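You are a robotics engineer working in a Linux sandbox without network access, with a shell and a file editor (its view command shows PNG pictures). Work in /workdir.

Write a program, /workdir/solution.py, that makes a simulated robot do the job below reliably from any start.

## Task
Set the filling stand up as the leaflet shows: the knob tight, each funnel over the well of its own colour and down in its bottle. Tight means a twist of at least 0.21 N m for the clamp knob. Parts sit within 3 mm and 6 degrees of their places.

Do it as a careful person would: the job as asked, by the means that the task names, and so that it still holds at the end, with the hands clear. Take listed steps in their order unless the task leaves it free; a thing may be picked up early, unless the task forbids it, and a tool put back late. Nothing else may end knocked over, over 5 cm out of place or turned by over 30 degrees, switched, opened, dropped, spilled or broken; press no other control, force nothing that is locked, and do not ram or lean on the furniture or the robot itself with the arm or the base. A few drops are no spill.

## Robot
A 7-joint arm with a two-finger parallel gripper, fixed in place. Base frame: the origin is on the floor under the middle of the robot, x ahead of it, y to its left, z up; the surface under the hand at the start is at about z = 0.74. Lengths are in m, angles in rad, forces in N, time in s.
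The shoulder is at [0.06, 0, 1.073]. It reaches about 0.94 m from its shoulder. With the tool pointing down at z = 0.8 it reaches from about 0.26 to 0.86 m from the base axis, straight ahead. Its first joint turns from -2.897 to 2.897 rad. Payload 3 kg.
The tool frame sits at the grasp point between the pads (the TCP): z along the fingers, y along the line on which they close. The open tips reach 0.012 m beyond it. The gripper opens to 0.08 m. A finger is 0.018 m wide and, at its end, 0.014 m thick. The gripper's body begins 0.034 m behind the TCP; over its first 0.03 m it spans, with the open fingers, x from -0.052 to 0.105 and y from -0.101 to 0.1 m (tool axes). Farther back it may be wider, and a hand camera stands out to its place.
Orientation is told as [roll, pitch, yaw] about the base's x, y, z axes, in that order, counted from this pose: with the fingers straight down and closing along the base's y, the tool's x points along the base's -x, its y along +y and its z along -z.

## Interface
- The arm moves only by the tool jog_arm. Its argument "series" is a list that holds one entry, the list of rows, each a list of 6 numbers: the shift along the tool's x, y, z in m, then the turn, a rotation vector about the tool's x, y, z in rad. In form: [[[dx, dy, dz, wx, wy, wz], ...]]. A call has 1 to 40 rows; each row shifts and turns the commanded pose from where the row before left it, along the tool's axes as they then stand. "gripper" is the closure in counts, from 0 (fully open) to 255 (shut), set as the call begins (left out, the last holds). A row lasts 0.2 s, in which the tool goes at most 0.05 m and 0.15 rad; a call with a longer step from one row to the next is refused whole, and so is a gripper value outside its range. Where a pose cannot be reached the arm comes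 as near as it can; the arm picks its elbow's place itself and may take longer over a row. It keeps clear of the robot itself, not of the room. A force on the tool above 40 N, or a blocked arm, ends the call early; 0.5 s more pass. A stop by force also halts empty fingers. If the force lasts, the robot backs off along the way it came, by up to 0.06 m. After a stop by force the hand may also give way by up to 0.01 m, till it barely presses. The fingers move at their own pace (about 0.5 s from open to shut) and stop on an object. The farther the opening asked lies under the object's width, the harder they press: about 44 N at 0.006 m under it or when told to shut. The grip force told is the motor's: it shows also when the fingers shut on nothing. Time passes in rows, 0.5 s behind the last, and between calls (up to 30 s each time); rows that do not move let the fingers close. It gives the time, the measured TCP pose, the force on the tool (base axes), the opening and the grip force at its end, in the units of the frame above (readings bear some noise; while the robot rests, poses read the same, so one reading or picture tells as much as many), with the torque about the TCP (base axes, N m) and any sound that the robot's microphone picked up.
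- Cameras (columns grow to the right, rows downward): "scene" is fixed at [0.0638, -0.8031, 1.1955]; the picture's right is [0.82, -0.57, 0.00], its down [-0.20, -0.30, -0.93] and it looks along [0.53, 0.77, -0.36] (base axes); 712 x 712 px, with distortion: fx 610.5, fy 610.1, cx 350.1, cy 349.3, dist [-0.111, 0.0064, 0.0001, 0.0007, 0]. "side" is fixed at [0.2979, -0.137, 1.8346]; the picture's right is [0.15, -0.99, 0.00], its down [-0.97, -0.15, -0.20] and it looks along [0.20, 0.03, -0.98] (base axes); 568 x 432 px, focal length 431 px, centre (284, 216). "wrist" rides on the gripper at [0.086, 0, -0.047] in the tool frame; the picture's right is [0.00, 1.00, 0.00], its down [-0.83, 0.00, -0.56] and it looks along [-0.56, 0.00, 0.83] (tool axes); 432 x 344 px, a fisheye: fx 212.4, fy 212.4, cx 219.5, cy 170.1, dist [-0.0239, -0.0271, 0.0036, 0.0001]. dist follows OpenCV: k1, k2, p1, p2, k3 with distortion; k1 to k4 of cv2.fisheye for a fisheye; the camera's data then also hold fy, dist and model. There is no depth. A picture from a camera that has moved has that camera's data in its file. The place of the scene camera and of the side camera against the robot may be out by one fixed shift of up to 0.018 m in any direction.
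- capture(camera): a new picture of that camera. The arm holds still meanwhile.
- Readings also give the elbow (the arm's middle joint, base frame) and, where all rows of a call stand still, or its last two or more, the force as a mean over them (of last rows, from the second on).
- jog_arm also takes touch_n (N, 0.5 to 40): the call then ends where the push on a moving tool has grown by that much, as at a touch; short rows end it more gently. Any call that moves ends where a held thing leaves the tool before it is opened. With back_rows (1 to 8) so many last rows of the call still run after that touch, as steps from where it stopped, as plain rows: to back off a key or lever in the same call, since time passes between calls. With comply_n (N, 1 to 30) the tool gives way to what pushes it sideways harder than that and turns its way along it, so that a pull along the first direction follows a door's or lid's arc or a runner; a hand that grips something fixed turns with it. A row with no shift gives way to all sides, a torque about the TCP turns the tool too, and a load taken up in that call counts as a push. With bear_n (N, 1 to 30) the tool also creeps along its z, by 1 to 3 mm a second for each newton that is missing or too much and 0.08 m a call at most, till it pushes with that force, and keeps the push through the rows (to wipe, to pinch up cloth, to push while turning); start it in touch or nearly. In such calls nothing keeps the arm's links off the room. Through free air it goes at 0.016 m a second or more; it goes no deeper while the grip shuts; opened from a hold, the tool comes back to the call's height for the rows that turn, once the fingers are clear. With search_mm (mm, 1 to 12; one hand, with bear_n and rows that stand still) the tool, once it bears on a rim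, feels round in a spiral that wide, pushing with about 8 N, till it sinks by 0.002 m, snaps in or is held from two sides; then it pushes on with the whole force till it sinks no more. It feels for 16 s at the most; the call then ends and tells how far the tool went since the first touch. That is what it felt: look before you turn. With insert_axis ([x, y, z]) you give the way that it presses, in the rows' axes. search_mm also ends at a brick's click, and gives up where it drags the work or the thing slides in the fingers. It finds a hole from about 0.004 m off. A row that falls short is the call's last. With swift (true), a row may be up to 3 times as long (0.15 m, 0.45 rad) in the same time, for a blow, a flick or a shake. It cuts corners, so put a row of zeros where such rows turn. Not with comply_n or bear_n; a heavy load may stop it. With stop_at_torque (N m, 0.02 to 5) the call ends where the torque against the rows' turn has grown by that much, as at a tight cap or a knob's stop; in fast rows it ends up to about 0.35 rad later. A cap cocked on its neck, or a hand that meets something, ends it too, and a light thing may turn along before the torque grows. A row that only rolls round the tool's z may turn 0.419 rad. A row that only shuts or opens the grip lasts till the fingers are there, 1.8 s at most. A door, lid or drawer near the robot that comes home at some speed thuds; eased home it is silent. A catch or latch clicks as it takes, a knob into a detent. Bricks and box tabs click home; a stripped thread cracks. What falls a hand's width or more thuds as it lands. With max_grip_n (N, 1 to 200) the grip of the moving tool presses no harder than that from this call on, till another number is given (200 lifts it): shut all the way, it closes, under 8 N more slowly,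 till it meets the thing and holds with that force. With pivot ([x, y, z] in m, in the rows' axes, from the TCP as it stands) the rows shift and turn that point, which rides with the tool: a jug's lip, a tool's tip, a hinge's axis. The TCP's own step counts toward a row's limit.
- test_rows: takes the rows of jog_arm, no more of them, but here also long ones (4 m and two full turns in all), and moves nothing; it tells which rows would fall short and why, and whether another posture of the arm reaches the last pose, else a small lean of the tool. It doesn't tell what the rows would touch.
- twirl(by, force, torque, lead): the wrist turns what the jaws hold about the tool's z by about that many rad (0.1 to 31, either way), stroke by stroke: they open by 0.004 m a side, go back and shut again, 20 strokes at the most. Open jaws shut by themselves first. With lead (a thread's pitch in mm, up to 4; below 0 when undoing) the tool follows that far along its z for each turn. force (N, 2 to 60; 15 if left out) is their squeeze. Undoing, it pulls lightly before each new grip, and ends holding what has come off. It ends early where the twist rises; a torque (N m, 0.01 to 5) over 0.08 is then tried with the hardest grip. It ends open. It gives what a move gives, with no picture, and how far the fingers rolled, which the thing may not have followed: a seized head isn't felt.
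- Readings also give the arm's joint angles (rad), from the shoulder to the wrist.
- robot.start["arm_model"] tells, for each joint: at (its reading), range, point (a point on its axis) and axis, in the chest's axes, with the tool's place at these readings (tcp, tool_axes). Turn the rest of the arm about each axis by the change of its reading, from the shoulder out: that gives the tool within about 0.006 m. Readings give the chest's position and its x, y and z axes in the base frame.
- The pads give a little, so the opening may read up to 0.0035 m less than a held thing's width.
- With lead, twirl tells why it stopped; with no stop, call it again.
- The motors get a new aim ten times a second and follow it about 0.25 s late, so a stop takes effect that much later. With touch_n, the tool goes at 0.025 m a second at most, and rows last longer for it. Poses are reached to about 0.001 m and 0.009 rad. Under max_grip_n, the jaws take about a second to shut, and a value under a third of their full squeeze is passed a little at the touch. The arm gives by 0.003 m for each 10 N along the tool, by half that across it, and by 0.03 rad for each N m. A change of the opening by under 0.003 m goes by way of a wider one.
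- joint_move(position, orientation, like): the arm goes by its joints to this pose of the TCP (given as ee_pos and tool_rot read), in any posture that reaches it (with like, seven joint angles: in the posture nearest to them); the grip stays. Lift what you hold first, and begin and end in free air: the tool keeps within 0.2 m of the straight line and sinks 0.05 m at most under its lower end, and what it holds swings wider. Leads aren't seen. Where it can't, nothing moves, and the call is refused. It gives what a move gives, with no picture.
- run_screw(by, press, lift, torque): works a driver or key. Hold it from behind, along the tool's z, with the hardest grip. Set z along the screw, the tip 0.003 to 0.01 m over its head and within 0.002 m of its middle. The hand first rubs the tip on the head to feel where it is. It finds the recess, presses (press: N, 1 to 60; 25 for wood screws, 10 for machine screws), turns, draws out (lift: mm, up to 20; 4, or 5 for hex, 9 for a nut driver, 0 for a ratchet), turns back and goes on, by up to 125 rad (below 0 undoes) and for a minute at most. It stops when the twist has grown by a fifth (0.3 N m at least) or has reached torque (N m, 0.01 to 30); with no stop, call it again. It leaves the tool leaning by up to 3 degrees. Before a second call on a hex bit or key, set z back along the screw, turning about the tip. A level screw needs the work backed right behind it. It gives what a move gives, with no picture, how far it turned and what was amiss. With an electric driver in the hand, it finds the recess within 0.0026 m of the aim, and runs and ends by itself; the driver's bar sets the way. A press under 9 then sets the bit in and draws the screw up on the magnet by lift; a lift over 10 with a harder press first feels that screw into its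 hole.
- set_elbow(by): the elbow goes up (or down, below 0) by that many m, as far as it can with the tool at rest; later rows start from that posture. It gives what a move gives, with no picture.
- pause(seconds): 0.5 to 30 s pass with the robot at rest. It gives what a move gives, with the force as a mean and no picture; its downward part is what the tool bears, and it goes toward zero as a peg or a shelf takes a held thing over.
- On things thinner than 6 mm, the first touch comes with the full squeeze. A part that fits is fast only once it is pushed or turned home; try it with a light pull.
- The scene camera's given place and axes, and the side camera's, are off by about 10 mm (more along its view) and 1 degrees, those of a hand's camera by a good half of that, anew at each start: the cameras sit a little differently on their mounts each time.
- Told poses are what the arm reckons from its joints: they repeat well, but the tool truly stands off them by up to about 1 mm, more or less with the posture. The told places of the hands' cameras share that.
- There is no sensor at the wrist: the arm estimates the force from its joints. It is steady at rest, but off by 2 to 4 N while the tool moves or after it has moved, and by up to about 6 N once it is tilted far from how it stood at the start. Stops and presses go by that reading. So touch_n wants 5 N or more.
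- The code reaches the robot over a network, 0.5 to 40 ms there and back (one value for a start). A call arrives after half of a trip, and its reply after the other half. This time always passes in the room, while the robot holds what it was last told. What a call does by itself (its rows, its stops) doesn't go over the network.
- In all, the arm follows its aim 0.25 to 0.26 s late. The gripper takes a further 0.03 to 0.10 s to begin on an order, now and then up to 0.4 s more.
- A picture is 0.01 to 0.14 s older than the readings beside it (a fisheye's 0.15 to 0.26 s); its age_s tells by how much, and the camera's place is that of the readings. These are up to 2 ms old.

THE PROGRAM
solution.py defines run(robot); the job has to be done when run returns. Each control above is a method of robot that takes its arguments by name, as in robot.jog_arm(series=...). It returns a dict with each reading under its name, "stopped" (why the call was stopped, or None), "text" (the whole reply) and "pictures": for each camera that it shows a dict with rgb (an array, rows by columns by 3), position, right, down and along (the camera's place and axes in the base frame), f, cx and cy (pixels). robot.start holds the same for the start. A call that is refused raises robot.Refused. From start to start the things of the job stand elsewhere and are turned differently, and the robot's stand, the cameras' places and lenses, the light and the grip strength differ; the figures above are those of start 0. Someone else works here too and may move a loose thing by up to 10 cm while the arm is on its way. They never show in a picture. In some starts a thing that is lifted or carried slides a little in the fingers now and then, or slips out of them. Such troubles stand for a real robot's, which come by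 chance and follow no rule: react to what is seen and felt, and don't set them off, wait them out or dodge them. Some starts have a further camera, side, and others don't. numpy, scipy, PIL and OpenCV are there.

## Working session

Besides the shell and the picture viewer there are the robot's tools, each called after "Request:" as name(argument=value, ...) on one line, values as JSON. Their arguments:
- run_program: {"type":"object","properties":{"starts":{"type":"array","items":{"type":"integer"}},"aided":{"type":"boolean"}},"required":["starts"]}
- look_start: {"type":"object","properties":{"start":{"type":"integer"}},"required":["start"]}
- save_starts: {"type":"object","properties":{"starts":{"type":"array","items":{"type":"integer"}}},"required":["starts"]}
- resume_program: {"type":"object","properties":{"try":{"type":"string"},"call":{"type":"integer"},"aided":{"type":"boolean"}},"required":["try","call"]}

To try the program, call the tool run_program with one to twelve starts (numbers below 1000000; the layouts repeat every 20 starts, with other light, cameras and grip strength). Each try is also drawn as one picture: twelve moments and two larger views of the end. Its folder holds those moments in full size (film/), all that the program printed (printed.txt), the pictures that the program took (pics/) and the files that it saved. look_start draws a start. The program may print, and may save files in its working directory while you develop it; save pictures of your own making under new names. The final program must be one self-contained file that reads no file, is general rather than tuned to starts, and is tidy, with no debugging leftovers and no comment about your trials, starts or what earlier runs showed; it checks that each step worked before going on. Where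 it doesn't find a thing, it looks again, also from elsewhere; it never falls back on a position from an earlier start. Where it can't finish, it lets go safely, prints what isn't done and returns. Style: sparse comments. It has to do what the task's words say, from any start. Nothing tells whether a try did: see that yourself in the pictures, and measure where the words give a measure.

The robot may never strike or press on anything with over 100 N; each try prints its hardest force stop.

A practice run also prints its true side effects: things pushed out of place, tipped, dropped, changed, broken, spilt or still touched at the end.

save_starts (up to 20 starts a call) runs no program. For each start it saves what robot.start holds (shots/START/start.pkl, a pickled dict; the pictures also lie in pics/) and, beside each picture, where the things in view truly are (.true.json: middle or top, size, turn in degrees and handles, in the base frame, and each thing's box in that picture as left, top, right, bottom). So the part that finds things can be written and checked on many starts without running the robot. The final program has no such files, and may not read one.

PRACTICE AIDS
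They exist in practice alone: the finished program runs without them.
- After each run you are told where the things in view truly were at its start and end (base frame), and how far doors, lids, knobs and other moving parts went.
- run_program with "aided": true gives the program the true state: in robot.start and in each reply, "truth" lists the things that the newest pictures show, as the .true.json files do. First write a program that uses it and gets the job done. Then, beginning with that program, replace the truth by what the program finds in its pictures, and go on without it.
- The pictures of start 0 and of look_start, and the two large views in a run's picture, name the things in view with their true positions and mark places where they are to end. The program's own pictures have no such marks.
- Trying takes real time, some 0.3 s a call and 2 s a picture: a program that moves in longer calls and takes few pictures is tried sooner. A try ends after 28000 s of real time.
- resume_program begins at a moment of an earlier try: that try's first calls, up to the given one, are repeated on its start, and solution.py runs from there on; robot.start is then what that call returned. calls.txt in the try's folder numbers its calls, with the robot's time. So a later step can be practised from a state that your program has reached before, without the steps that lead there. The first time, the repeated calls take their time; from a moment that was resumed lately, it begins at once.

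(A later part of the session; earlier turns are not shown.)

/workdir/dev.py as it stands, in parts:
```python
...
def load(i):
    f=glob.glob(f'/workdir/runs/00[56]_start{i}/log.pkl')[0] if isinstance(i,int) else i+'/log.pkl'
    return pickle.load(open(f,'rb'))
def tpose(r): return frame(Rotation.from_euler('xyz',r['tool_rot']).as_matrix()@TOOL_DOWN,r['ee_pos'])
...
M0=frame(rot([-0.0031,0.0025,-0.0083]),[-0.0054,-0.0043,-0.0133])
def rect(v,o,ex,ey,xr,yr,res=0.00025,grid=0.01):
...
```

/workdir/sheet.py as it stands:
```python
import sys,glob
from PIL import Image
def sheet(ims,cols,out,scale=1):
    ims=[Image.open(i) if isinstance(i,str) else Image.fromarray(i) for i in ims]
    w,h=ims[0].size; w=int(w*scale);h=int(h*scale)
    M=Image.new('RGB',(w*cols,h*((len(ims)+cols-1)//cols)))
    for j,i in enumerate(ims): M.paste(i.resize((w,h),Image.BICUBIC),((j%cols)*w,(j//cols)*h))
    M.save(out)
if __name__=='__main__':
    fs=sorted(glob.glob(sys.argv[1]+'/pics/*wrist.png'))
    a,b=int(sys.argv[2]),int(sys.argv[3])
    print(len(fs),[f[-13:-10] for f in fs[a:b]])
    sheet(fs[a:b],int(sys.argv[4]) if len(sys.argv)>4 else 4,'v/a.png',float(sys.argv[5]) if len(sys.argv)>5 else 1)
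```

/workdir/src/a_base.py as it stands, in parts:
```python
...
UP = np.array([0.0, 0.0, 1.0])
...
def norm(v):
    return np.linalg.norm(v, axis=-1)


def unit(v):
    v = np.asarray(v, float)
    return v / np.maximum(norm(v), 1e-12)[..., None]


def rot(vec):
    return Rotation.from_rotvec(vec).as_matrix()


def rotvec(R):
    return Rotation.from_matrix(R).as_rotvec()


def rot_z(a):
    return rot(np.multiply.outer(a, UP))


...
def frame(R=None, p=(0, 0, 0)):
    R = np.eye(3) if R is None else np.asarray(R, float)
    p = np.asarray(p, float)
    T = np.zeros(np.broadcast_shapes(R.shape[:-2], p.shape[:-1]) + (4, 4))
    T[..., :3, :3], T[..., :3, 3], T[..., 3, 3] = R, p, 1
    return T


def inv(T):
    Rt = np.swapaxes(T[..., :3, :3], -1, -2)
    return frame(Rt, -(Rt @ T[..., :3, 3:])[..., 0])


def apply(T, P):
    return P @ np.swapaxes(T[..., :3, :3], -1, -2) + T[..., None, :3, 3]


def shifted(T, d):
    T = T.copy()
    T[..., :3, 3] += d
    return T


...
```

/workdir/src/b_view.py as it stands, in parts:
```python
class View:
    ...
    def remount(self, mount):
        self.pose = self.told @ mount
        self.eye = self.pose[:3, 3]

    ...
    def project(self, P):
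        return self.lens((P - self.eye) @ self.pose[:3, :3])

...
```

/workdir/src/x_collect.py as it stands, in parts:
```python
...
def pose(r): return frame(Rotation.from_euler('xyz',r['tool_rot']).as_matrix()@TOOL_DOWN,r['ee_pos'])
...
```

View /workdir/v/a.png

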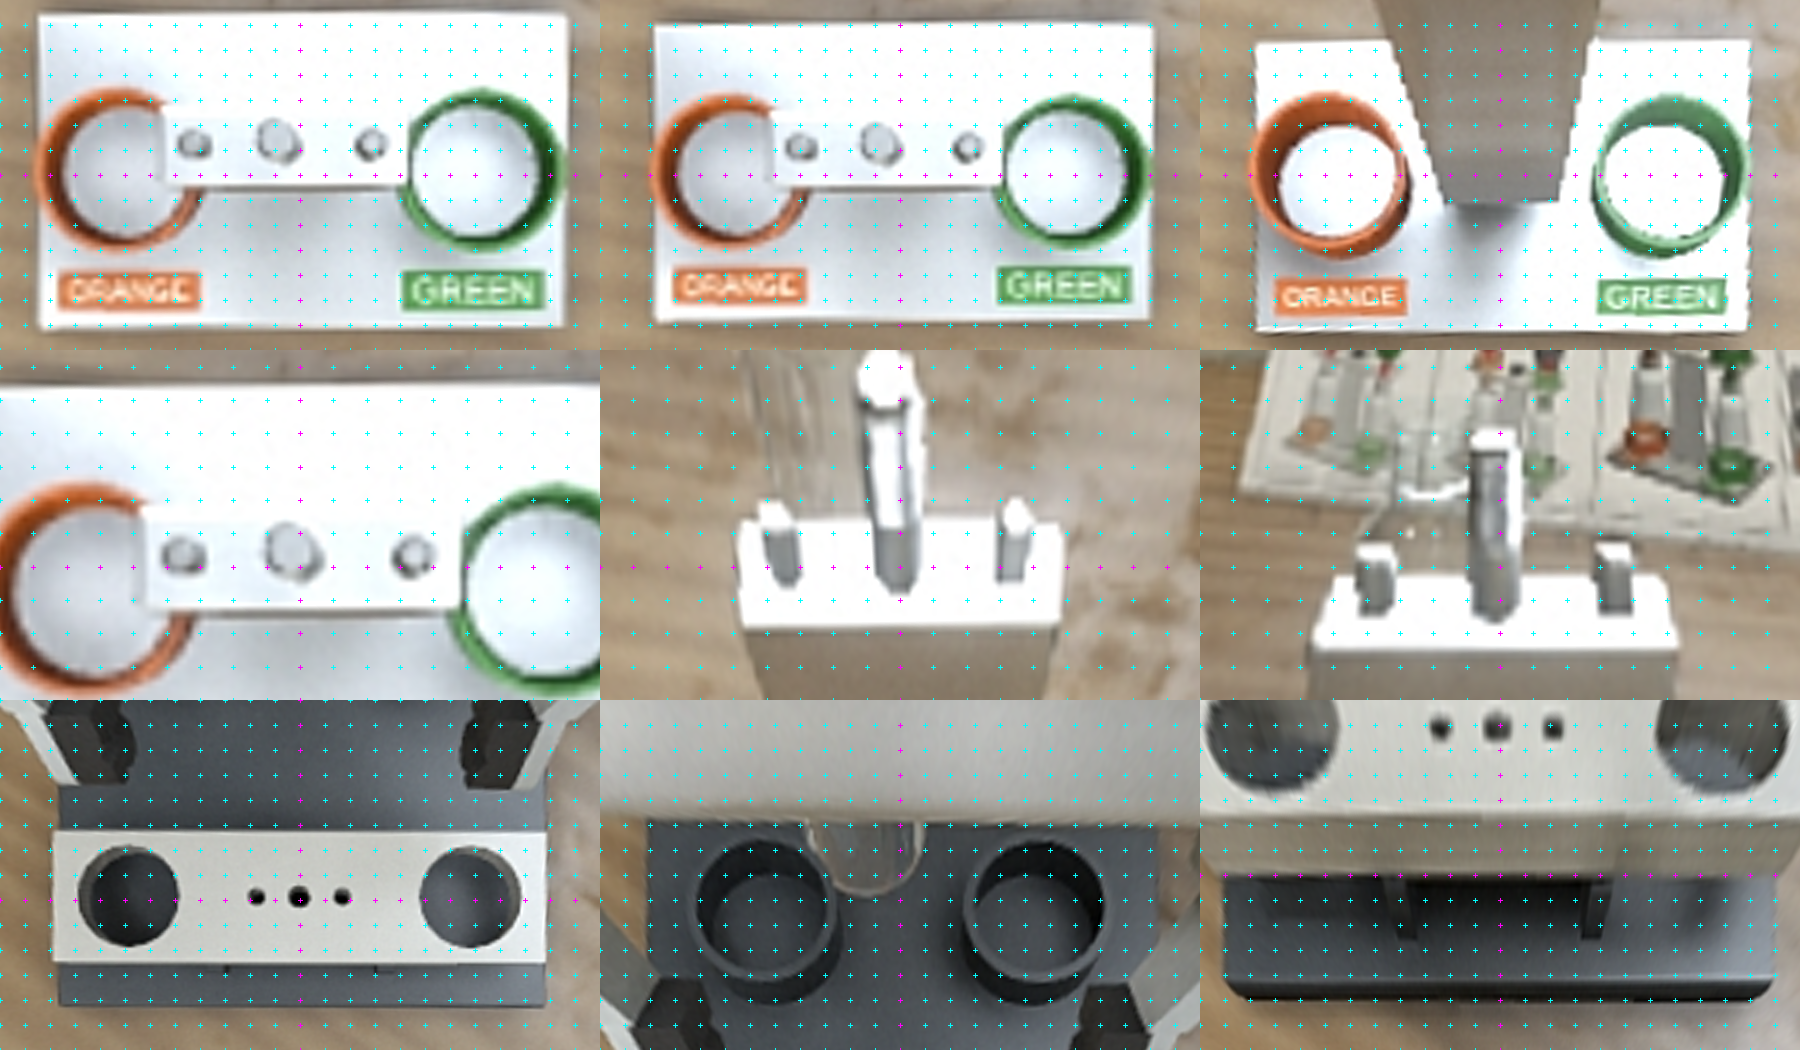

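```bash
cd /workdir; cat > src/c_shape.py <<'EOF'


def segment(a, b, step):
    a, b = np.array(a, float), np.array(b, float)
    n = max(1, int(round(norm(b - a) / step)))
    s = (np.arange(n)[:, None] + 0.5) / n
    return a + s * (b - a), np.tile(unit(b - a), (n, 1))


def circle(r, z, step, x=0.0):
    n = max(10, int(round(2 * np.pi * r / step)))
    a = 2 * np.pi * (np.arange(n) + 0.5) / n
    c, s = np.cos(a), np.sin(a)
    return np.c_[x + r * c, r * s, np.full(n, z)], np.c_[-s, c, np.zeros(n)]


def join(curves):
    curves = list(curves) + [(np.zeros((0, 3)),) * 2]
    return tuple(np.concatenate(c) for c in zip(*curves))


class Block:
    """A box, with round holes (x, radius) along its z."""

    def __init__(self, size, at, turn=(0, 0, 0), holes=(), step=0.004):
        self.hi = np.array(size) / 2
        self.lo, self.pose, self.holes, self.step = -self.hi, frame(rot(turn), at), holes, step
        curves = []
        for k in range(3):
            for signs in ((1, 1, 1), (1, 1, -1), (1, -1, 1), (1, -1, -1)):
                a = np.roll(signs, k) * self.hi
                curves.append(segment(a, a - 2 * self.hi * np.eye(3)[k], step))
        curves += [circle(r, z, step / 2, x) for x, r in holes for z in (self.lo[2], self.hi[2])]
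        self.creases = join(curves)

    def sdf(self, P):
        q = np.abs(P) - self.hi
        d = norm(np.maximum(q, 0)) + np.minimum(q.max(-1), 0)
        for x, r in self.holes:
            d = np.maximum(d, r - np.hypot(P[..., 0] - x, P[..., 1]))
        return d

    def edges(self, eye):
        return self.creases

    def skin(self, step):
        ticks = [np.linspace(-h, h, int(np.ceil(2 * h / step)) + 1) for h in self.hi]
        P = np.stack(np.meshgrid(*ticks), -1).reshape(-1, 3)
        return P[np.abs(self.sdf(P)) < 1e-6]


class Lathe:
    """A turned solid: outer and inner profiles (r, z, sharp) in mm, each from the foot up."""

    CELL, PAD = 0.0004, 0.02

    def __init__(self, outer, inner=(), at=(0, 0, 0), step=0.003):
        nodes = np.array(list(outer) + list(inner)[::-1], float)
        self.outer, self.pose, self.step = nodes[:len(outer), :2] / 1000, frame(None, at), step
        self.creases = join(circle(r / 1000, z / 1000, step) for r, z, sharp in nodes if sharp)
        poly = nodes[:, :2] / 1000
        if not inner:
            poly = np.vstack([poly, poly[::-1] * [-1, 1]])
        self.radius = poly[:, 0].max()
        self.lo = np.array([-self.radius, -self.radius, poly[:, 1].min()])
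        self.hi = np.array([self.radius, self.radius, poly[:, 1].max()])
        self.corner = np.array([self.radius + self.PAD, self.hi[2] + self.PAD])
        G = np.stack(np.meshgrid(np.arange(0, self.corner[0] + self.CELL, self.CELL),
                                 np.arange(self.lo[2] - self.PAD, self.corner[1] + self.CELL, self.CELL),
                                 indexing="ij"), -1)
        d, inside = np.inf, False
        for a, b in zip(poly, np.roll(poly, -1, 0)):
            e = b - a + 1e-12
            s = np.clip((G - a) @ e / (e @ e), 0, 1)
            d = np.minimum(d, norm(G - a - s[..., None] * e))
            inside ^= ((a[1] > G[..., 1]) != (b[1] > G[..., 1])) & (G[..., 0] < a[0] + (G[..., 1] - a[1]) * e[0] / e[1])
        self.table = np.where(inside, -d, d)

    def sdf(self, P):
        r, z = np.hypot(P[..., 0], P[..., 1]), P[..., 2]
        rc, zc = np.minimum(r, self.corner[0]), np.clip(z, self.lo[2] - self.PAD, self.corner[1])
        i, j = (rc / self.CELL + 0.5).astype(int), ((zc - self.lo[2] + self.PAD) / self.CELL + 0.5).astype(int)
        return self.table[i, j] + np.hypot(r - rc, z - zc)

    def edges(self, eye):
        curves = [self.creases]
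        far, way = np.hypot(*eye[:2]), np.arctan2(eye[1], eye[0])
        for (r0, z0), (r1, z1) in zip(self.outer, self.outer[1:]):
            if z1 - z0 < 0.002:
                continue
            c = (r0 + (r1 - r0) * (eye[2] - z0) / (z1 - z0)) / max(far, 1e-6)
            for a in way + np.array([-1, 1]) * np.arccos(c) if abs(c) < 1 else ():
                u = np.array([np.cos(a), np.sin(a), 0])
                curves.append(segment(r0 * u + z0 * UP, r1 * u + z1 * UP, self.step))
        return join(curves)

    def skin(self, step):
        along = np.r_[0, np.cumsum(norm(np.diff(self.outer, axis=0)))]
        s = np.linspace(0, along[-1], int(np.ceil(along[-1] / step)) + 1)
        return join(circle(r, z, step) for r, z in zip(*(np.interp(s, along, c) for c in self.outer.T)))[0]


class Shape:
    def __init__(self, *parts, clear=False):
        self.parts, self.clear = parts, clear
        self.inverse = [inv(p.pose) for p in parts]
        corners = np.concatenate([apply(p.pose, np.where(np.indices((2, 2, 2)).reshape(3, -1).T, p.lo, p.hi))
                                  for p in parts])
        self.lo, self.hi = corners.min(0), corners.max(0)
        self.middle, self.reach = (self.lo + self.hi) / 2, norm(self.hi - self.lo) / 2

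    def sdf(self, P):
        return np.min([p.sdf(apply(I, P)) for p, I in zip(self.parts, self.inverse)], 0)

    def skin(self, step):
        return np.concatenate([apply(p.pose, p.skin(step)) for p in self.parts])

    def hides(self, eye, P, slack=-0.0005):
        hidden = np.zeros(len(P), bool)
        if self.clear:
            return hidden
        for part, I in zip(self.parts, self.inverse):
            Q = apply(I, P)
            ray = apply(I, eye[None]) - Q + 1e-12
            a, b = (part.lo - slack - Q) / ray, (part.hi + slack - Q) / ray
            t0, t1 = np.maximum(np.minimum(a, b).max(1), 0), np.minimum(np.maximum(a, b).min(1), 1)
            k = np.flatnonzero((t1 > t0) & ~hidden)
            if len(k):
                t = t0[k, None] + (t1 - t0)[k, None] * np.linspace(0.01, 0.99, 28)
                hidden[k] = part.sdf(Q[k, None] + t[..., None] * ray[k, None]).min(1) < slack
        return hidden

    def edges(self, eye):
        curves = []
        for part, I in zip(self.parts, self.inverse):
            P, D = part.edges(apply(I, eye[None])[0])
            curves.append((apply(part.pose, P), D @ part.pose[:3, :3].T))
        P, D = join(curves)
        keep = ~self.hides(eye, P)
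        return P[keep], D[keep]


class Body:
    def __init__(self, name, shape, pose, score=0.0):
        self.name, self.shape, self.pose, self.score = name, shape, pose, score

    @property
    def middle(self):
        return apply(self.pose, self.shape.middle[None])[0]

    def at(self, pose):
        return Body(self.name, self.shape, pose, self.score)

    def sdf(self, P):
        return self.shape.sdf(apply(inv(self.pose), P))

    def hides(self, eye, P, slack=-0.0005):
        I = inv(self.pose)
        return self.shape.hides(apply(I, eye[None])[0], apply(I, P), slack)
EOF
cat > src/d_models.py <<'EOF'


def tube(inner, outer, foot, top, x, y=0.0):
    return Lathe([(outer, foot, 1), (outer, top, 1)], [(inner, foot, 1), (inner, top, 1)], (x, y, 0))


def peg(radius, foot, top, x):
    return Lathe([(radius, foot, 0), (radius, top, 1)], at=(x, 0, 0), step=0.002)


def hand_shape(opening):
    parts = [Block((0.042, 0.206, 0.08), (0, 0, -0.074))]
    for s in (-1, 1):
        parts += [Block((0.018, 0.014, 0.021), (0, s * (opening / 2 + 0.007), 0.0015)),
                  Block((0.021, 0.022, 0.03), (0, s * (opening / 2 + 0.016), -0.02))]
    return Shape(*parts)


WELL_X, PLATE, POST, STUD, BOARD = 0.068, 0.010, 0.189, 0.211, 0.008
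STAND = Shape(Block((0.21, 0.124, PLATE), (0, 0, PLATE / 2)),
              Block((0.048, 0.016, POST - PLATE), (0, 0, (POST + PLATE) / 2), step=0.003),
              tube(27, 31, 10, 30, -WELL_X), tube(27, 31, 10, 30, WELL_X),
              peg(4, 189, 211, 0), peg(2.5, 189, 197, -0.017), peg(2.5, 189, 197, 0.017))
BRIDGE = Shape(Block((0.196, 0.052, 0.01), (0, 0, 0.005),
                     holes=[(-WELL_X, 0.02), (WELL_X, 0.02), (0, 0.0046), (-0.017, 0.0033), (0.017, 0.0033)]))
BOTTLE = Shape(Lathe([(20, 0, 1), (24.2, 5, 0), (24.2, 112, 0), (22, 119, 0), (12.5, 128, 0), (12.5, 154, 1)]),
               clear=True)
FUNNEL = Shape(Lathe([(4.7, 0, 1), (5.7, 30, 0), (19, 44, 0), (19, 50, 0), (29, 50, 1), (29, 80, 1)],
                     [(3, 0, 0), (4, 31, 0), (17, 46, 0), (17, 53, 1), (26, 53, 1), (26, 80, 1)]))
CUP = Shape(Lathe([(19, 0, 0), (25, 6, 0), (25, 17, 0), (29, 17, 0), (29, 18.5, 1), (27, 18.5, 0), (27, 33, 1)],
                  [(0, 0, 0), (0, 3, 0), (22, 3, 0), (24, 33, 1)]))
KNOB = Shape(Lathe([(15, 0, 1), (15, 18, 1)], [(4, 0, 0), (4, 18, 1)], step=0.002))
RING_BOARD = Shape(Block((0.22, 0.24, BOARD), (0, 0, BOARD / 2), step=0.008),
                   tube(27, 31, 8, 22, -0.054, 0.05), tube(27, 31, 8, 22, 0.054, 0.05),
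                   Block((0.008, 0.06, 0.012), (-0.036, -0.075, 0.014)), Block((0.008, 0.06, 0.012), (0.036, -0.075, 0.014)))
TUBE_BOARD = Shape(Block((0.22, 0.24, BOARD), (0, 0, BOARD / 2), step=0.008),
                   tube(19, 23.5, 8, 64, -0.055, 0.07), tube(19, 23.5, 8, 64, 0.055, 0.07))
EOF
cat > src/e_fit.py <<'EOF'


def sample(image, uv, mode=cv2.INTER_LINEAR):
    flat = np.asarray(uv, np.float32).reshape(-1, 2)
    n = len(flat)
    maps = np.resize(flat, (n // 1024 + 1, 1024, 2)) if n else np.zeros((1, 1, 2), np.float32)
    out = cv2.remap(image, maps, None, mode, borderMode=cv2.BORDER_CONSTANT)
    return out.reshape((-1,) + image.shape[2:])[:n].reshape(uv.shape[:-1] + image.shape[2:])


def blur(image, sigma):
    return cv2.GaussianBlur(image, (0, 0), sigma)


class Picture(View):
    """A view made ready for finding edges; `hand` is the gripper as it stood."""

    def __init__(self, pic, mount=None, hand=None):
        super().__init__(pic, mount)
        self.hand, self.fields = hand, {}
        self.log = blur(np.log(self.rgb.astype(np.float32) + 25), 0.6)
        y, x = np.mgrid[:self.h, :self.w]
        lit = (x > 2) & (y > 2) & (x < self.w - 3) & (y < self.h - 3)
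        if self.fisheye:
            lit &= np.hypot(x - self.c[0], y - self.c[1]) < self.f[0] - 4
        self.lit = lit.astype(np.uint8)
        gx, gy = (cv2.Sobel(self.log, cv2.CV_32F, 1 - k, k, scale=1 / 8) for k in (0, 1))
        self.energy = (gx * gx + gy * gy).mean(2)
        self.tensor = np.dstack([(gx * gx - gy * gy).mean(2), (2 * gx * gy).mean(2)])
        self.grain = float(np.sqrt(np.median(self.energy[lit])))

    def field(self, sigma):
        """Edge direction as a doubled-angle vector, near unit length on a clear edge."""
        if sigma not in self.fields:
            flow = blur(self.tensor, 0.7) / (blur(self.energy, 0.7) + (2 * self.grain + 0.006) ** 2)[..., None]
            flow *= self.lit[..., None]
            self.fields[sigma] = blur(flow, sigma) if sigma else flow
        return self.fields[sigma]

    def sees(self, P, others=()):
        seen = sample(self.lit, self.project(P), cv2.INTER_NEAREST) > 0
        for body, slack in [(self.hand, 0.002)] * (self.hand is not None) + [(b, 0.001) for b in others]:
            k = np.flatnonzero(seen)
            if len(k):
                seen[k] = ~body.hides(self.eye, P[k], slack)
        return seen

    def outline(self, body, others=()):
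        P, D = body.shape.edges(apply(inv(body.pose), self.eye[None])[0])
        P, D = apply(body.pose, P), D @ body.pose[:3, :3].T
        keep = self.sees(P, others) & (norm(np.cross(D, unit(P - self.eye))) > 0.3)
        return P[keep], D[keep]

    def across(self, P, D):
        uv = self.project(P)
        t = unit(self.project(P + 0.0003 * D) - uv)
        return uv, t[..., ::-1] * [-1, 1]

    def response(self, P, D, sigma=0):
        uv, n = self.across(P, D)
        f = sample(self.field(sigma), uv)
        return f[..., 0] * (n[..., 0] ** 2 - n[..., 1] ** 2) + f[..., 1] * 2 * n[..., 0] * n[..., 1]

    def nearest_edge(self, uv, n, spread, thin):
        s = np.arange(-8, 8.01, 0.5)
        along = n[:, None, None, ::-1] * [-1, 1] * np.array([-1.2, 0, 1.2])[:, None]
        line = sample(self.log, uv[:, None, None] + s[:, None, None] * n[:, None, None] + along, cv2.INTER_CUBIC)
        g = (np.gradient(line.mean(2), 0.5, axis=1) ** 2).mean(2)
        g = np.sqrt(ndimage.gaussian_filter1d(g, 2.0 if thin else 0.6, axis=1))
        a, b, c = g[:, :-2], g[:, 1:-1], g[:, 2:]
        strength = b * b / (b * b + (2 * self.grain + 0.01) ** 2) * ((b > a) & (b >= c))
        at = s[1:-1] + 0.25 * (a - c) / np.minimum(a - 2 * b + c, -1e-9) * (strength > 0)
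        k = np.argmax(strength * b ** 0.3 * np.exp(-0.5 * (at / spread) ** 2), 1)
        rows = np.arange(len(uv))
        return at[rows, k], strength[rows, k]


def nudge(pose, pivot, twist):
    """The pose turned about `pivot` and shifted, by twists (shift, rotation vector) in the base axes."""
    R = rot(twist[..., 3:])
    return frame(R, pivot - R @ pivot + twist[..., :3]) @ pose


def freedom(shift, turn=(0, 0, 0), axes=np.eye(3)):
    """The twists by which a pose is uncertain, one row for each way."""
    rows = [np.r_[s * a, 0, 0, 0] for s, a in zip(shift, axes.T) if s]
    return np.array(rows + [np.r_[0, 0, 0, t * a] for t, a in zip(turn, axes.T) if t])


def support(body, views, others=()):
    """How well the pictures bear the body's outline out, from about 0 to 1."""
    total, count = 0.0, 0.0
    for v in views:
        P, D = v.outline(body, others)
        if len(P):
            weight = 1 / norm(body.middle - v.eye) ** 2
            total, count = total + weight * v.response(P, D).sum(), count + weight * len(P)
    return total / count if count else 0.0


def search(body, views, ways, others=(), tries=400, rounds=5, points=260):
    """Random search, narrowing round by round, for the pose whose outline lies on edges."""
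    rng = np.random.default_rng(0)
    mean, cov, pivot = np.zeros(len(ways)), np.eye(len(ways)), body.middle
    best = body
    for turn in range(rounds):
        x = rng.multivariate_normal(mean, cov, tries * (2 if turn == 0 else 1))
        x[0] = mean
        moves = nudge(np.eye(4), pivot, x @ ways)
        back = moves @ body.pose @ inv(best.pose)
        curves = [(v,) + v.outline(best, others) for v in views]
        stride = max(1, sum(len(c[1]) for c in curves) // points)
        score = -0.003 * (x * x).sum(1)
        total = max(1, sum(len(c[1][::stride]) for c in curves))
        spread = np.sqrt(np.diag(cov)) @ np.abs(ways)
        for v, P, D in curves:
            if len(P):
                pixels = (spread[:3].max() + 0.5 * spread[3:].max() * body.shape.reach) * v.f[0] / norm(pivot - v.eye)
                sigma = 2.0 if pixels > 7 else 1.0 if pixels > 2.5 else 0
                r = v.response(apply(back, P[::stride]), D[::stride] @ np.swapaxes(back[:, :3, :3], 1, 2), sigma)
                score += r.sum(1) / total
        order = np.argsort(-score)[:tries // 16]
        mean = x[order[0]] if turn < 2 else x[order[:8]].mean(0)
        d = x[order] - mean
        cov = 0.7 * d.T @ d / len(d) + 0.08 * cov
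        best = body.at(nudge(body.pose, pivot, mean @ ways))
    return best


def refine(body, views, ways, others=(), spreads=(2.5, 1.8, 1.2, 1.0, 0.8)):
    """Pulls the outline onto the nearest edges."""
    x, start, pivot = np.zeros(len(ways)), body.pose, body.middle
    for spread in spreads:
        H, g = np.eye(len(ways)) * 2.0, -2.0 * x
        for v in views:
            P, D = v.outline(body, others)
            if len(P) < 5:
                continue
            uv, n = v.across(P, D)
            off, strength = v.nearest_edge(uv, n, spread, body.shape.clear)
            flow = ways[:, None, :3] + np.cross(ways[:, None, 3:], P - body.middle)
            J = ((v.project(P + 0.01 * flow) - uv) * n).sum(-1).T / 0.01
            w = strength / (1 + (off / (0.7 * spread)) ** 2) ** 2
            H, g = H + J.T @ (w[:, None] * J), g + J.T @ (w * off)
        x = x + 1.2 * np.linalg.solve(H, g)
        body = body.at(nudge(start, pivot, x @ ways))
    body.score = support(body, views, others)
    return body


def fit(body, views, ways, others=(), **effort):
    return refine(search(body, views, ways, others, **effort), views, ways, others)
EOF
cat >> dev.py <<'EOF'
def pics(L,M):
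    return [Picture(l['pic'],M,Body('hand',hand_shape(l['r']['gripper_width']),tpose(l['r']))) for l in L]
def overlay(v,bodies,z=3,crop=None,others=(),pad=12):
    im=cv2.resize(v.rgb,None,fx=z,fy=z,interpolation=cv2.INTER_CUBIC); U=[]
    for b in bodies:
        P,D=v.outline(b,[o for o in others if o is not b]); uv=(v.project(P)+0.5)*z-0.5; U.append(uv)
        for u in uv: cv2.circle(im,(int(round(u[0]*4)),int(round(u[1]*4))),4 if z>2 else 1,(255,0,255),-1,cv2.LINE_AA,2)
    if crop:
        U=np.concatenate(U)
        if not len(U): return np.zeros((crop,crop,3),np.uint8)
        c=(U.min(0)+U.max(0))/2; s=(U.max(0)-U.min(0)).max()+pad*z
        A=np.array([[crop/s,0,crop/2-c[0]*crop/s],[0,crop/s,crop/2-c[1]*crop/s]])
        im=cv2.warpAffine(cv2.resize(v.rgb,None,fx=z,fy=z,interpolation=cv2.INTER_CUBIC),A,(crop,crop),flags=cv2.INTER_LINEAR)
        for u in U@A[:,:2].T+A[:,2]: cv2.circle(im,(int(round(u[0]*4)),int(round(u[1]*4))),4,(255,0,255),-1,cv2.LINE_AA,2)
    return im
def yawof(T): return np.degrees(np.arctan2(T[1,0],T[0,0]))
def geofit(build,p0,cases,iters=8,name=''):
    """cases: list of (pose, views, ways, others); fits geometry with poses"""
    keys=list(p0); p=np.array([p0[k] for k in keys],float); poses=[c[0] for c in cases]
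    def raw(sh,eye):
        cs=[]
        for part,I in zip(sh.parts,sh.inverse):
            P,D=part.edges(apply(I,eye[None])[0]); cs.append((apply(part.pose,P),D@part.pose[:3,:3].T))
        return join(cs)
    for it in range(iters):
        sp=max(0.9,2.2-0.3*it)
        sh=build(**dict(zip(keys,p))); shs=[build(**dict(zip(keys,p+0.002*np.eye(len(p))[k]))) for k in range(len(p))]
        N=len(p)+sum(len(c[2]) for c in cases); H=np.eye(N)*0.5; g=np.zeros(N); o=len(p)
        for ci,(T0,views,ways,others) in enumerate(cases):
            T=poses[ci]; b=Body('',sh,T)
            for v in views:
                eye=apply(inv(T),v.eye[None])[0]; P,D=raw(sh,eye); W=apply(T,P); D=D@T[:3,:3].T
                k=~sh.hides(eye,P)&v.sees(W,others)&(norm(np.cross(D,unit(W-v.eye)))>0.3)
                R=[raw(s,eye)[0] for s in shs]
                if k.sum()<5 or any(len(r)!=len(P) for r in R): continue
                W,D=W[k],D[k]; uv,n=v.across(W,D); off,st=v.nearest_edge(uv,n,sp,sh.clear)
                J=np.zeros((len(W),N))
                for j,r in enumerate(R): J[:,j]=((v.project(apply(T,r[k]))-uv)*n).sum(-1)/0.002
                flow=ways[:,None,:3]+np.cross(ways[:,None,3:],W-b.middle)
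                J[:,o:o+len(ways)]=((v.project(W+0.01*flow)-uv)*n).sum(-1).T/0.01
                w=st/(1+(off/(0.7*sp))**2)**2; H+=J.T@(w[:,None]*J); g+=J.T@(w*off)
            o+=len(ways)
        x=np.linalg.solve(H,g)*1.3; p+=x[:len(p)]; o=len(p)
        for ci,c in enumerate(cases):
            poses[ci]=nudge(poses[ci],Body('',sh,poses[ci]).middle,x[o:o+len(c[2])]@c[2]); o+=len(c[2])
    sd=np.sqrt(np.diag(np.linalg.inv(H)))[:len(p)]*0.4
    print(name,' '.join('%s=%.2f(%.2f)'%t for t in zip(keys,p,sd)))
    for T,c in list(zip(poses,cases))[:6]: print('   ',(T[:3,3]-c[0][:3,3])*1000,round(yawof(T)-yawof(c[0]),2))
    return build(**dict(zip(keys,p))),poses
EOF
cat > t3.py <<'EOF'
from dev import *
L=load('runs/007_start0')['log']; L2=[l for l in load(0)['log'] if l['cam']=='wrist']
V=pics(L,M0); W=pics(L2,M0)
S=frame(rot_z(np.radians(-82)),[0.453,-0.059,0.74])
def stand(px,py,pz,qx,qy,post,wx,ri,ro,wz,sr,sz,pr,pinz,pinx):
    return Shape(Block((px/1e3, py/1e3, pz/1e3), (0, 0, pz / 2e3)),
              Block((qx/1e3, qy/1e3, (post - pz)/1e3), (0, 0, (post + pz) / 2e3), step=0.003),
              tube(ri, ro, pz, wz, -wx/1e3), tube(ri, ro, pz, wz, wx/1e3),
              peg(sr, post, sz, 0), peg(pr, post, pinz, -pinx/1e3), peg(pr, post, pinz, pinx/1e3))
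w3=freedom((0.002,0.002,0),(0,0,0.02)); w4=freedom((0.002,0.002,0.002),(0,0,0.02))
sh,ps=geofit(stand,dict(px=210,py=124,pz=10,qx=48,qy=16,post=189,wx=68,ri=27,ro=31,wz=30,sr=4,sz=211,pr=2.5,pinz=197.3,pinx=17),[(S,V[:9]+[V[30],V[32],V[23]]+W,w3,())])
ims=[overlay(V[i],[Body('',sh,ps[0])],crop=450) for i in (0,3,5,30)]
t=time.time()
for v in V[:9]:
    b=fit(Body('',sh,shifted(S,[0.004,-0.003,0])),[v],freedom((0.005,0.005,0.002),(0,0,0.05))); print((b.pose[:3,3]-S[:3,3])*1000,round(yawof(b.pose),2),round(b.score,2))
print(time.time()-t)
B=frame(rot_z(np.radians(-58)),[0.56,0.225,0.76])
def bridge(x,y,z,wx,r,rc,rp,px): return Shape(Block((x/1e3, y/1e3, z/1e3), (0, 0, 0.01-z/2e3),holes=[(-wx/1e3, r/1e3), (wx/1e3, r/1e3), (0, rc/1e3), (-px/1e3, rp/1e3), (px/1e3, rp/1e3)]))
sh,ps=geofit(bridge,dict(x=196,y=52,z=10,wx=68,r=20,rc=4.6,rp=3.3,px=17),[(B,V[9:13]+[V[44]]+W,w4,())])
br=Body('',sh,ps[0])
ims+=[overlay(V[44],[br],crop=450)]
def rb(x,y,ri,ro,z,rx,ry): return Shape(Block((x/1e3, y/1e3, BOARD), (0, 0, BOARD / 2), step=0.008),tube(ri, ro, 8, z, -rx/1e3, ry/1e3), tube(ri, ro, 8, z, rx/1e3, ry/1e3))
A=frame(rot_z(np.radians(-58)),[0.624,0.265,0.74])
sh,ps=geofit(rb,dict(x=220,y=240,ri=27,ro=31,z=22,rx=54,ry=50),[(A,V[9:13]+[V[44]]+W,w3,(br,))])
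ims+=[overlay(W[3],[Body('',sh,ps[0])],crop=450)]
A=frame(rot_z(np.radians(-90)),[0.658,-0.32,0.74])
ims+=[rect(W[8],A[:3,3]+[0,0,0.064],A[:3,0],A[:3,1],(-0.1125,0.1125),(-0.07,0.155),0.0005)[:450,:450]]
ims+=[rect(W[8],A[:3,3]+[0,0,0.008],A[:3,0],A[:3,1],(-0.135,0.135),(-0.135,0.135),0.0006)[:450,:450]]
sheet(ims,4,'v/a.png')
EOF
time python3 t3.py
```

```text
 px=210.00(0.57) py=124.00(0.57) pz=10.00(0.57) qx=48.00(0.57) qy=16.00(0.57) post=189.00(0.57) wx=68.00(0.57) ri=27.00(0.57) ro=31.00(0.57) wz=30.00(0.57) sr=4.00(0.57) sz=211.00(0.57) pr=2.50(0.57) pinz=197.30(0.57) pinx=17.00(0.57)
    [0. 0. 0.] 0.0
[ 2.2572  0.7127 -0.1408] -81.91 0.79
[0.8519 0.588  0.6704] -82.17 0.81
[ 1.733  -0.6554  0.6715] -82.03 0.83
[ 1.6036 -0.1165  2.0476] -82.13 0.83
[ 1.4228 -0.3227  1.568 ] -81.93 0.84
[ 3.2653  1.154  -1.8899] -81.92 0.76
[ 1.5221 -0.306   1.6996] -82.16 0.83
[1.4405 0.0101 1.3473] -81.88 0.8
[ 1.1387 -0.1847 -0.2814] -81.87 0.78
2.2532238960266113
 x=196.00(0.57) y=52.00(0.57) z=10.00(0.57) wx=68.00(0.57) r=20.00(0.57) rc=4.60(0.57) rp=3.30(0.57) px=17.00(0.57)
    [0. 0. 0.] 0.0
 x=220.23(0.08) y=240.51(0.10) ri=27.61(0.03) ro=27.79(0.03) z=22.25(0.03) rx=54.34(0.03) ry=48.52(0.06)
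    [ 1.1022 -0.1714  0.    ] -0.35
real	0m12.038s
user	0m11.350s
sys	0m0.872s
```

View /workdir/v/a.png

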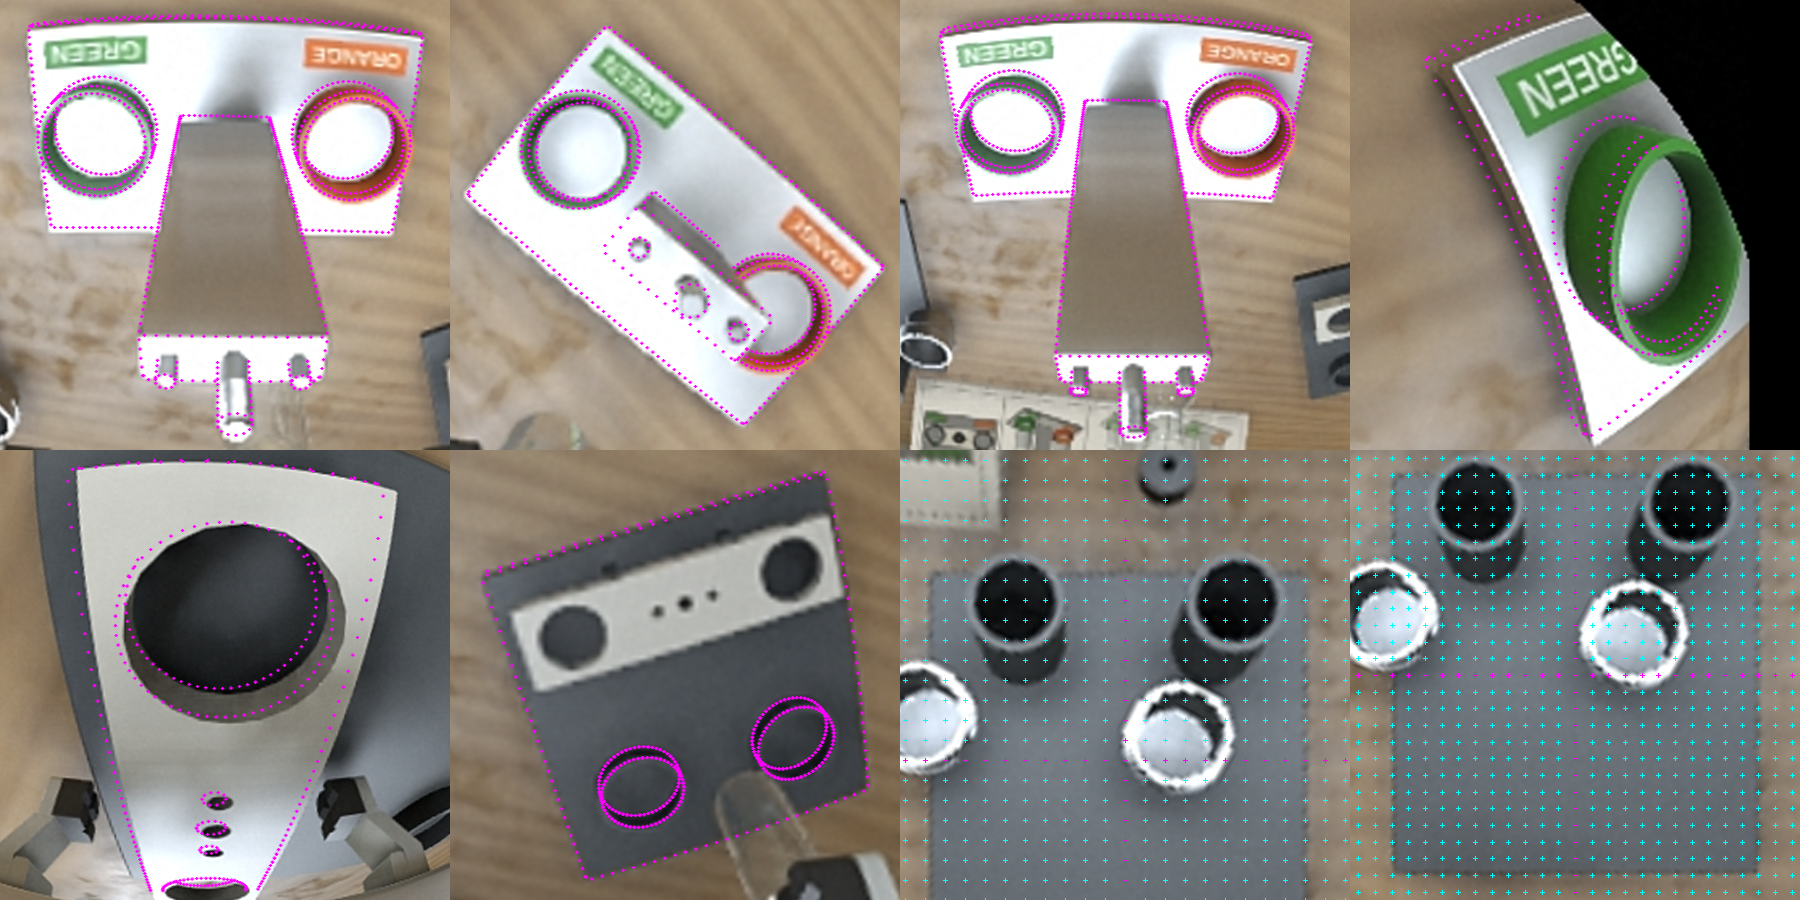

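```bash
cd /workdir; sed -i 's|n = max(1, int(round(norm(b - a) / step)))|n = int(norm(b - a) / step + 0.7) or 1|' src/c_shape.py; cat >> dev.py <<'EOF'
def mountfit(cases,M,iters=6,intr=False):
    """cases: [body, views, ways]"""
    allv={id(v):v for c in cases for v in c[1]}.values()
    for it in range(iters):
        sp=max(0.9,3-0.5*it); nm=10 if intr else 6
        N=nm+sum(len(c[2]) for c in cases); H=np.eye(N)*0.5; g=np.zeros(N); o=nm; rs=[]
        for c in cases:
            b,views,ways=c
            for v in views:
                W,D=v.outline(b)
                if len(W)<5: continue
                uv,n=v.across(W,D); off,st=v.nearest_edge(uv,n,sp,b.shape.clear); J=np.zeros((len(W),N))
                for j in range(6):
                    d=np.eye(6)[j]*(0.001 if j<3 else 0.005)*0.01
                    v.remount(M@frame(rot(d[3:]),d[:3])); J[:,j]=((v.project(W)-uv)*n).sum(-1)/0.01
                v.remount(M)
                if intr:
                    e=uv-v.c; J[:,6]=(e*n).sum(-1)*0.005; J[:,7:9]=n; J[:,9]=(e*n).sum(-1)*(norm(e)/212)**2*0.005
                flow=ways[:,None,:3]+np.cross(ways[:,None,3:],W-b.middle)
                J[:,o:o+len(ways)]=((v.project(W+0.01*flow)-uv)*n).sum(-1).T/0.01
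                w=st/(1+(off/(0.7*sp))**2)**2; H+=J.T@(w[:,None]*J); g+=J.T@(w*off); rs.append(np.abs(off[st>0.7]))
            o+=len(ways)
        x=np.linalg.solve(H,g)*1.3; o=nm
        M=M@frame(rot(x[3:6]*0.005),x[:3]*0.001)
        for v in allv:
            v.remount(M)
            if intr: v.f=v.f*(1+0.005*x[6]); v.c=v.c+x[7:9]; v.k[0]+=0.005*x[9]
        for c in cases:
            c[0]=c[0].at(nudge(c[0].pose,c[0].middle,x[o:o+len(c[2])]@c[2])); o+=len(c[2])
    print('mount',M[:3,3]*1000,rotvec(M[:3,:3]),'res',np.median(np.concatenate(rs)),(v.f,v.c,v.k) if intr else '')
    return M
EOF
cat > t3.py <<'EOF'
from dev import *
L=load('runs/007_start0')['log']; L2=[l for l in load(0)['log'] if l['cam']=='wrist']
V=pics(L,M0); W=pics(L2,M0)
S=frame(rot_z(np.radians(-82)),[0.453,-0.059,0.74])
B=frame(rot_z(np.radians(-58)),[0.56,0.225,0.76])
w3=freedom((0.002,0.002,0),(0,0,0.02)); w4=freedom((0.002,0.002,0.002),(0,0,0.02))
def stand(px,py,pz,qx,qy,post,wx,ri,ro,wz,sr,sz,pr,pinz,pinx):
    return Shape(Block((px/1e3, py/1e3, pz/1e3), (0, 0, pz / 2e3)),
              Block((qx/1e3, qy/1e3, (post - pz)/1e3), (0, 0, (post + pz) / 2e3), step=0.003),
              tube(ri, ro, pz, wz, -wx/1e3), tube(ri, ro, pz, wz, wx/1e3),
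              peg(sr, post, sz, 0), peg(pr, post, pinz, -pinx/1e3), peg(pr, post, pinz, pinx/1e3))
def bridge(x,y,z,wx,r,rc,rp,px): return Shape(Block((x/1e3, y/1e3, z/1e3), (0, 0, 0.01-z/2e3),holes=[(-wx/1e3, r/1e3), (wx/1e3, r/1e3), (0, rc/1e3), (-px/1e3, rp/1e3), (px/1e3, rp/1e3)]))
cs=[[Body('',STAND,S),V[:9]+[V[30],V[32],V[23]]+W,w4],[Body('',BRIDGE,B),V[9:13]+[V[44]]+W,w4]]
M=M0
for k in range(2):
    M=mountfit(cs,M)
    sh,ps=geofit(stand,dict(px=210,py=124,pz=10,qx=48,qy=16,post=189,wx=68,ri=27,ro=31,wz=30,sr=4,sz=211,pr=2.5,pinz=197.3,pinx=17),[(cs[0][0].pose,cs[0][1],w3,())])
    cs[0][0]=Body('',sh,ps[0])
    sh,ps=geofit(bridge,dict(x=196,y=52,z=10,wx=68,r=20,rc=4.6,rp=3.3,px=17),[(cs[1][0].pose,cs[1][1],w3,())])
    cs[1][0]=Body('',sh,ps[0])
    print(cs[0][0].pose[:3,3],cs[1][0].pose[:3,3])
for v in V[:9]+[V[30],V[32],V[23]]+W:
    b=refine(cs[0][0],[v],freedom((0.002,0.002,0.002),(0,0,0.05))); print((b.pose[:3,3]-S[:3,3])*1000,round(yawof(b.pose),2),round(b.score,2))
ims=[overlay(V[i],[cs[0][0]],crop=450) for i in (0,1,30)]+[overlay(V[44],[cs[1][0]],crop=450)]
M=mountfit(cs,M,intr=True)
sheet(ims,4,'v/a.png')
EOF
time python3 t3.py
```

```text
mount [ -6.2064  -4.1536 -13.6794] [-0.0024  0.0046 -0.0077] res 0.40248284488916397 
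 px=209.22(0.57) py=123.81(0.57) pz=10.18(0.57) qx=48.91(0.57) qy=15.27(0.57) post=185.33(0.57) wx=67.91(0.57) ri=26.79(0.57) ro=30.08(0.57) wz=29.99(0.57) sr=3.75(0.57) sz=209.93(0.57) pr=2.62(0.57) pinz=196.95(0.57) pinx=16.95(0.57)
    [-0.0053 -0.001   0.    ] 0.02
 x=195.96(0.04) y=52.26(0.03) z=9.76(0.03) wx=67.97(0.02) r=19.94(0.01) rc=3.92(0.05) rp=2.97(0.04) px=16.99(0.05)
    [ 0.0036 -0.0031  0.    ] -0.01
[ 0.4543 -0.0588  0.743 ] [0.561  0.2255 0.7618]
mount [ -6.2041  -4.2313 -13.5772] [-0.0028  0.0047 -0.0078] res 0.34379892796278 
 px=209.32(0.05) py=123.85(0.03) pz=10.84(0.04) qx=48.92(0.04) qy=15.39(0.03) post=184.55(0.05) wx=68.06(0.02) ri=25.97(0.02) ro=30.17(0.02) wz=28.36(0.06) sr=3.68(0.03) sz=209.54(0.07) pr=2.81(0.03) pinz=196.04(0.09) pinx=16.93(0.04)
    [-0.0079  0.003   0.    ] -0.0
 x=195.94(0.04) y=52.33(0.03) z=9.66(0.03) wx=67.99(0.02) r=19.92(0.01) rc=3.91(0.05) rp=2.96(0.04) px=17.02(0.05)
    [-0.0031  0.0079  0.    ] -0.01
[ 0.4543 -0.0588  0.7427] [0.561  0.2255 0.7616]
[1.3575 0.0493 2.5672] -81.92 0.81
[1.3391 0.0859 2.5934] -82.08 0.81
[ 1.4299 -0.0343  2.6027] -81.9 0.84
[ 1.5255 -0.1009  2.7906] -82.01 0.83
[ 1.1273 -0.1464  2.6296] -81.94 0.84
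[1.5103 0.3139 2.5911] -81.87 0.78
[ 1.5151 -0.4865  3.2273] -82.03 0.83
[1.6706 0.3175 3.2682] -81.97 0.8
[1.2115 0.359  2.4527] -81.91 0.78
[ 1.4271 -0.1507  2.9974] -81.85 0.78
[1.3201 0.1257 2.575 ] -81.89 0.83
[1.2408 0.3928 3.0418] -81.83 0.77
[1.1249 0.6595 3.1526] -81.9 0.73
[ 0.8852 -0.0998  2.6514] -81.98 0.76
[ 1.4398 -0.0756  2.4154] -82.04 0.84
[1.2047 0.0127 1.5581] -81.89 0.77
[1.6803 0.2692 1.4328] -81.91 0.71
[1.3422 0.1983 2.7192] -81.93 0.0
[1.7214 0.535  2.1656] -81.75 0.82
[1.5516 0.4381 2.6421] -81.87 0.88
[0.6613 0.0254 2.7511] -81.71 0.89
[ 1.6844 -0.3539  2.382 ] -82.09 0.84
[ 1.4392 -0.098   2.2246] -81.9 0.79
[1.5588 0.4762 2.0987] -81.89 0.82
[1.4422 0.1361 2.5752] -81.92 0.79
mount [ -6.1958  -4.2995 -13.4136] [-0.0042  0.0038 -0.0079] res 0.30543748289346695 (array([212.1389, 212.1389]), array([219.3128, 170.3309]), array([-0.023 , -0.0271,  0.0036,  0.0001,  0.    ]))
real	0m28.898s
user	0m26.724s
sys	0m0.756s
```

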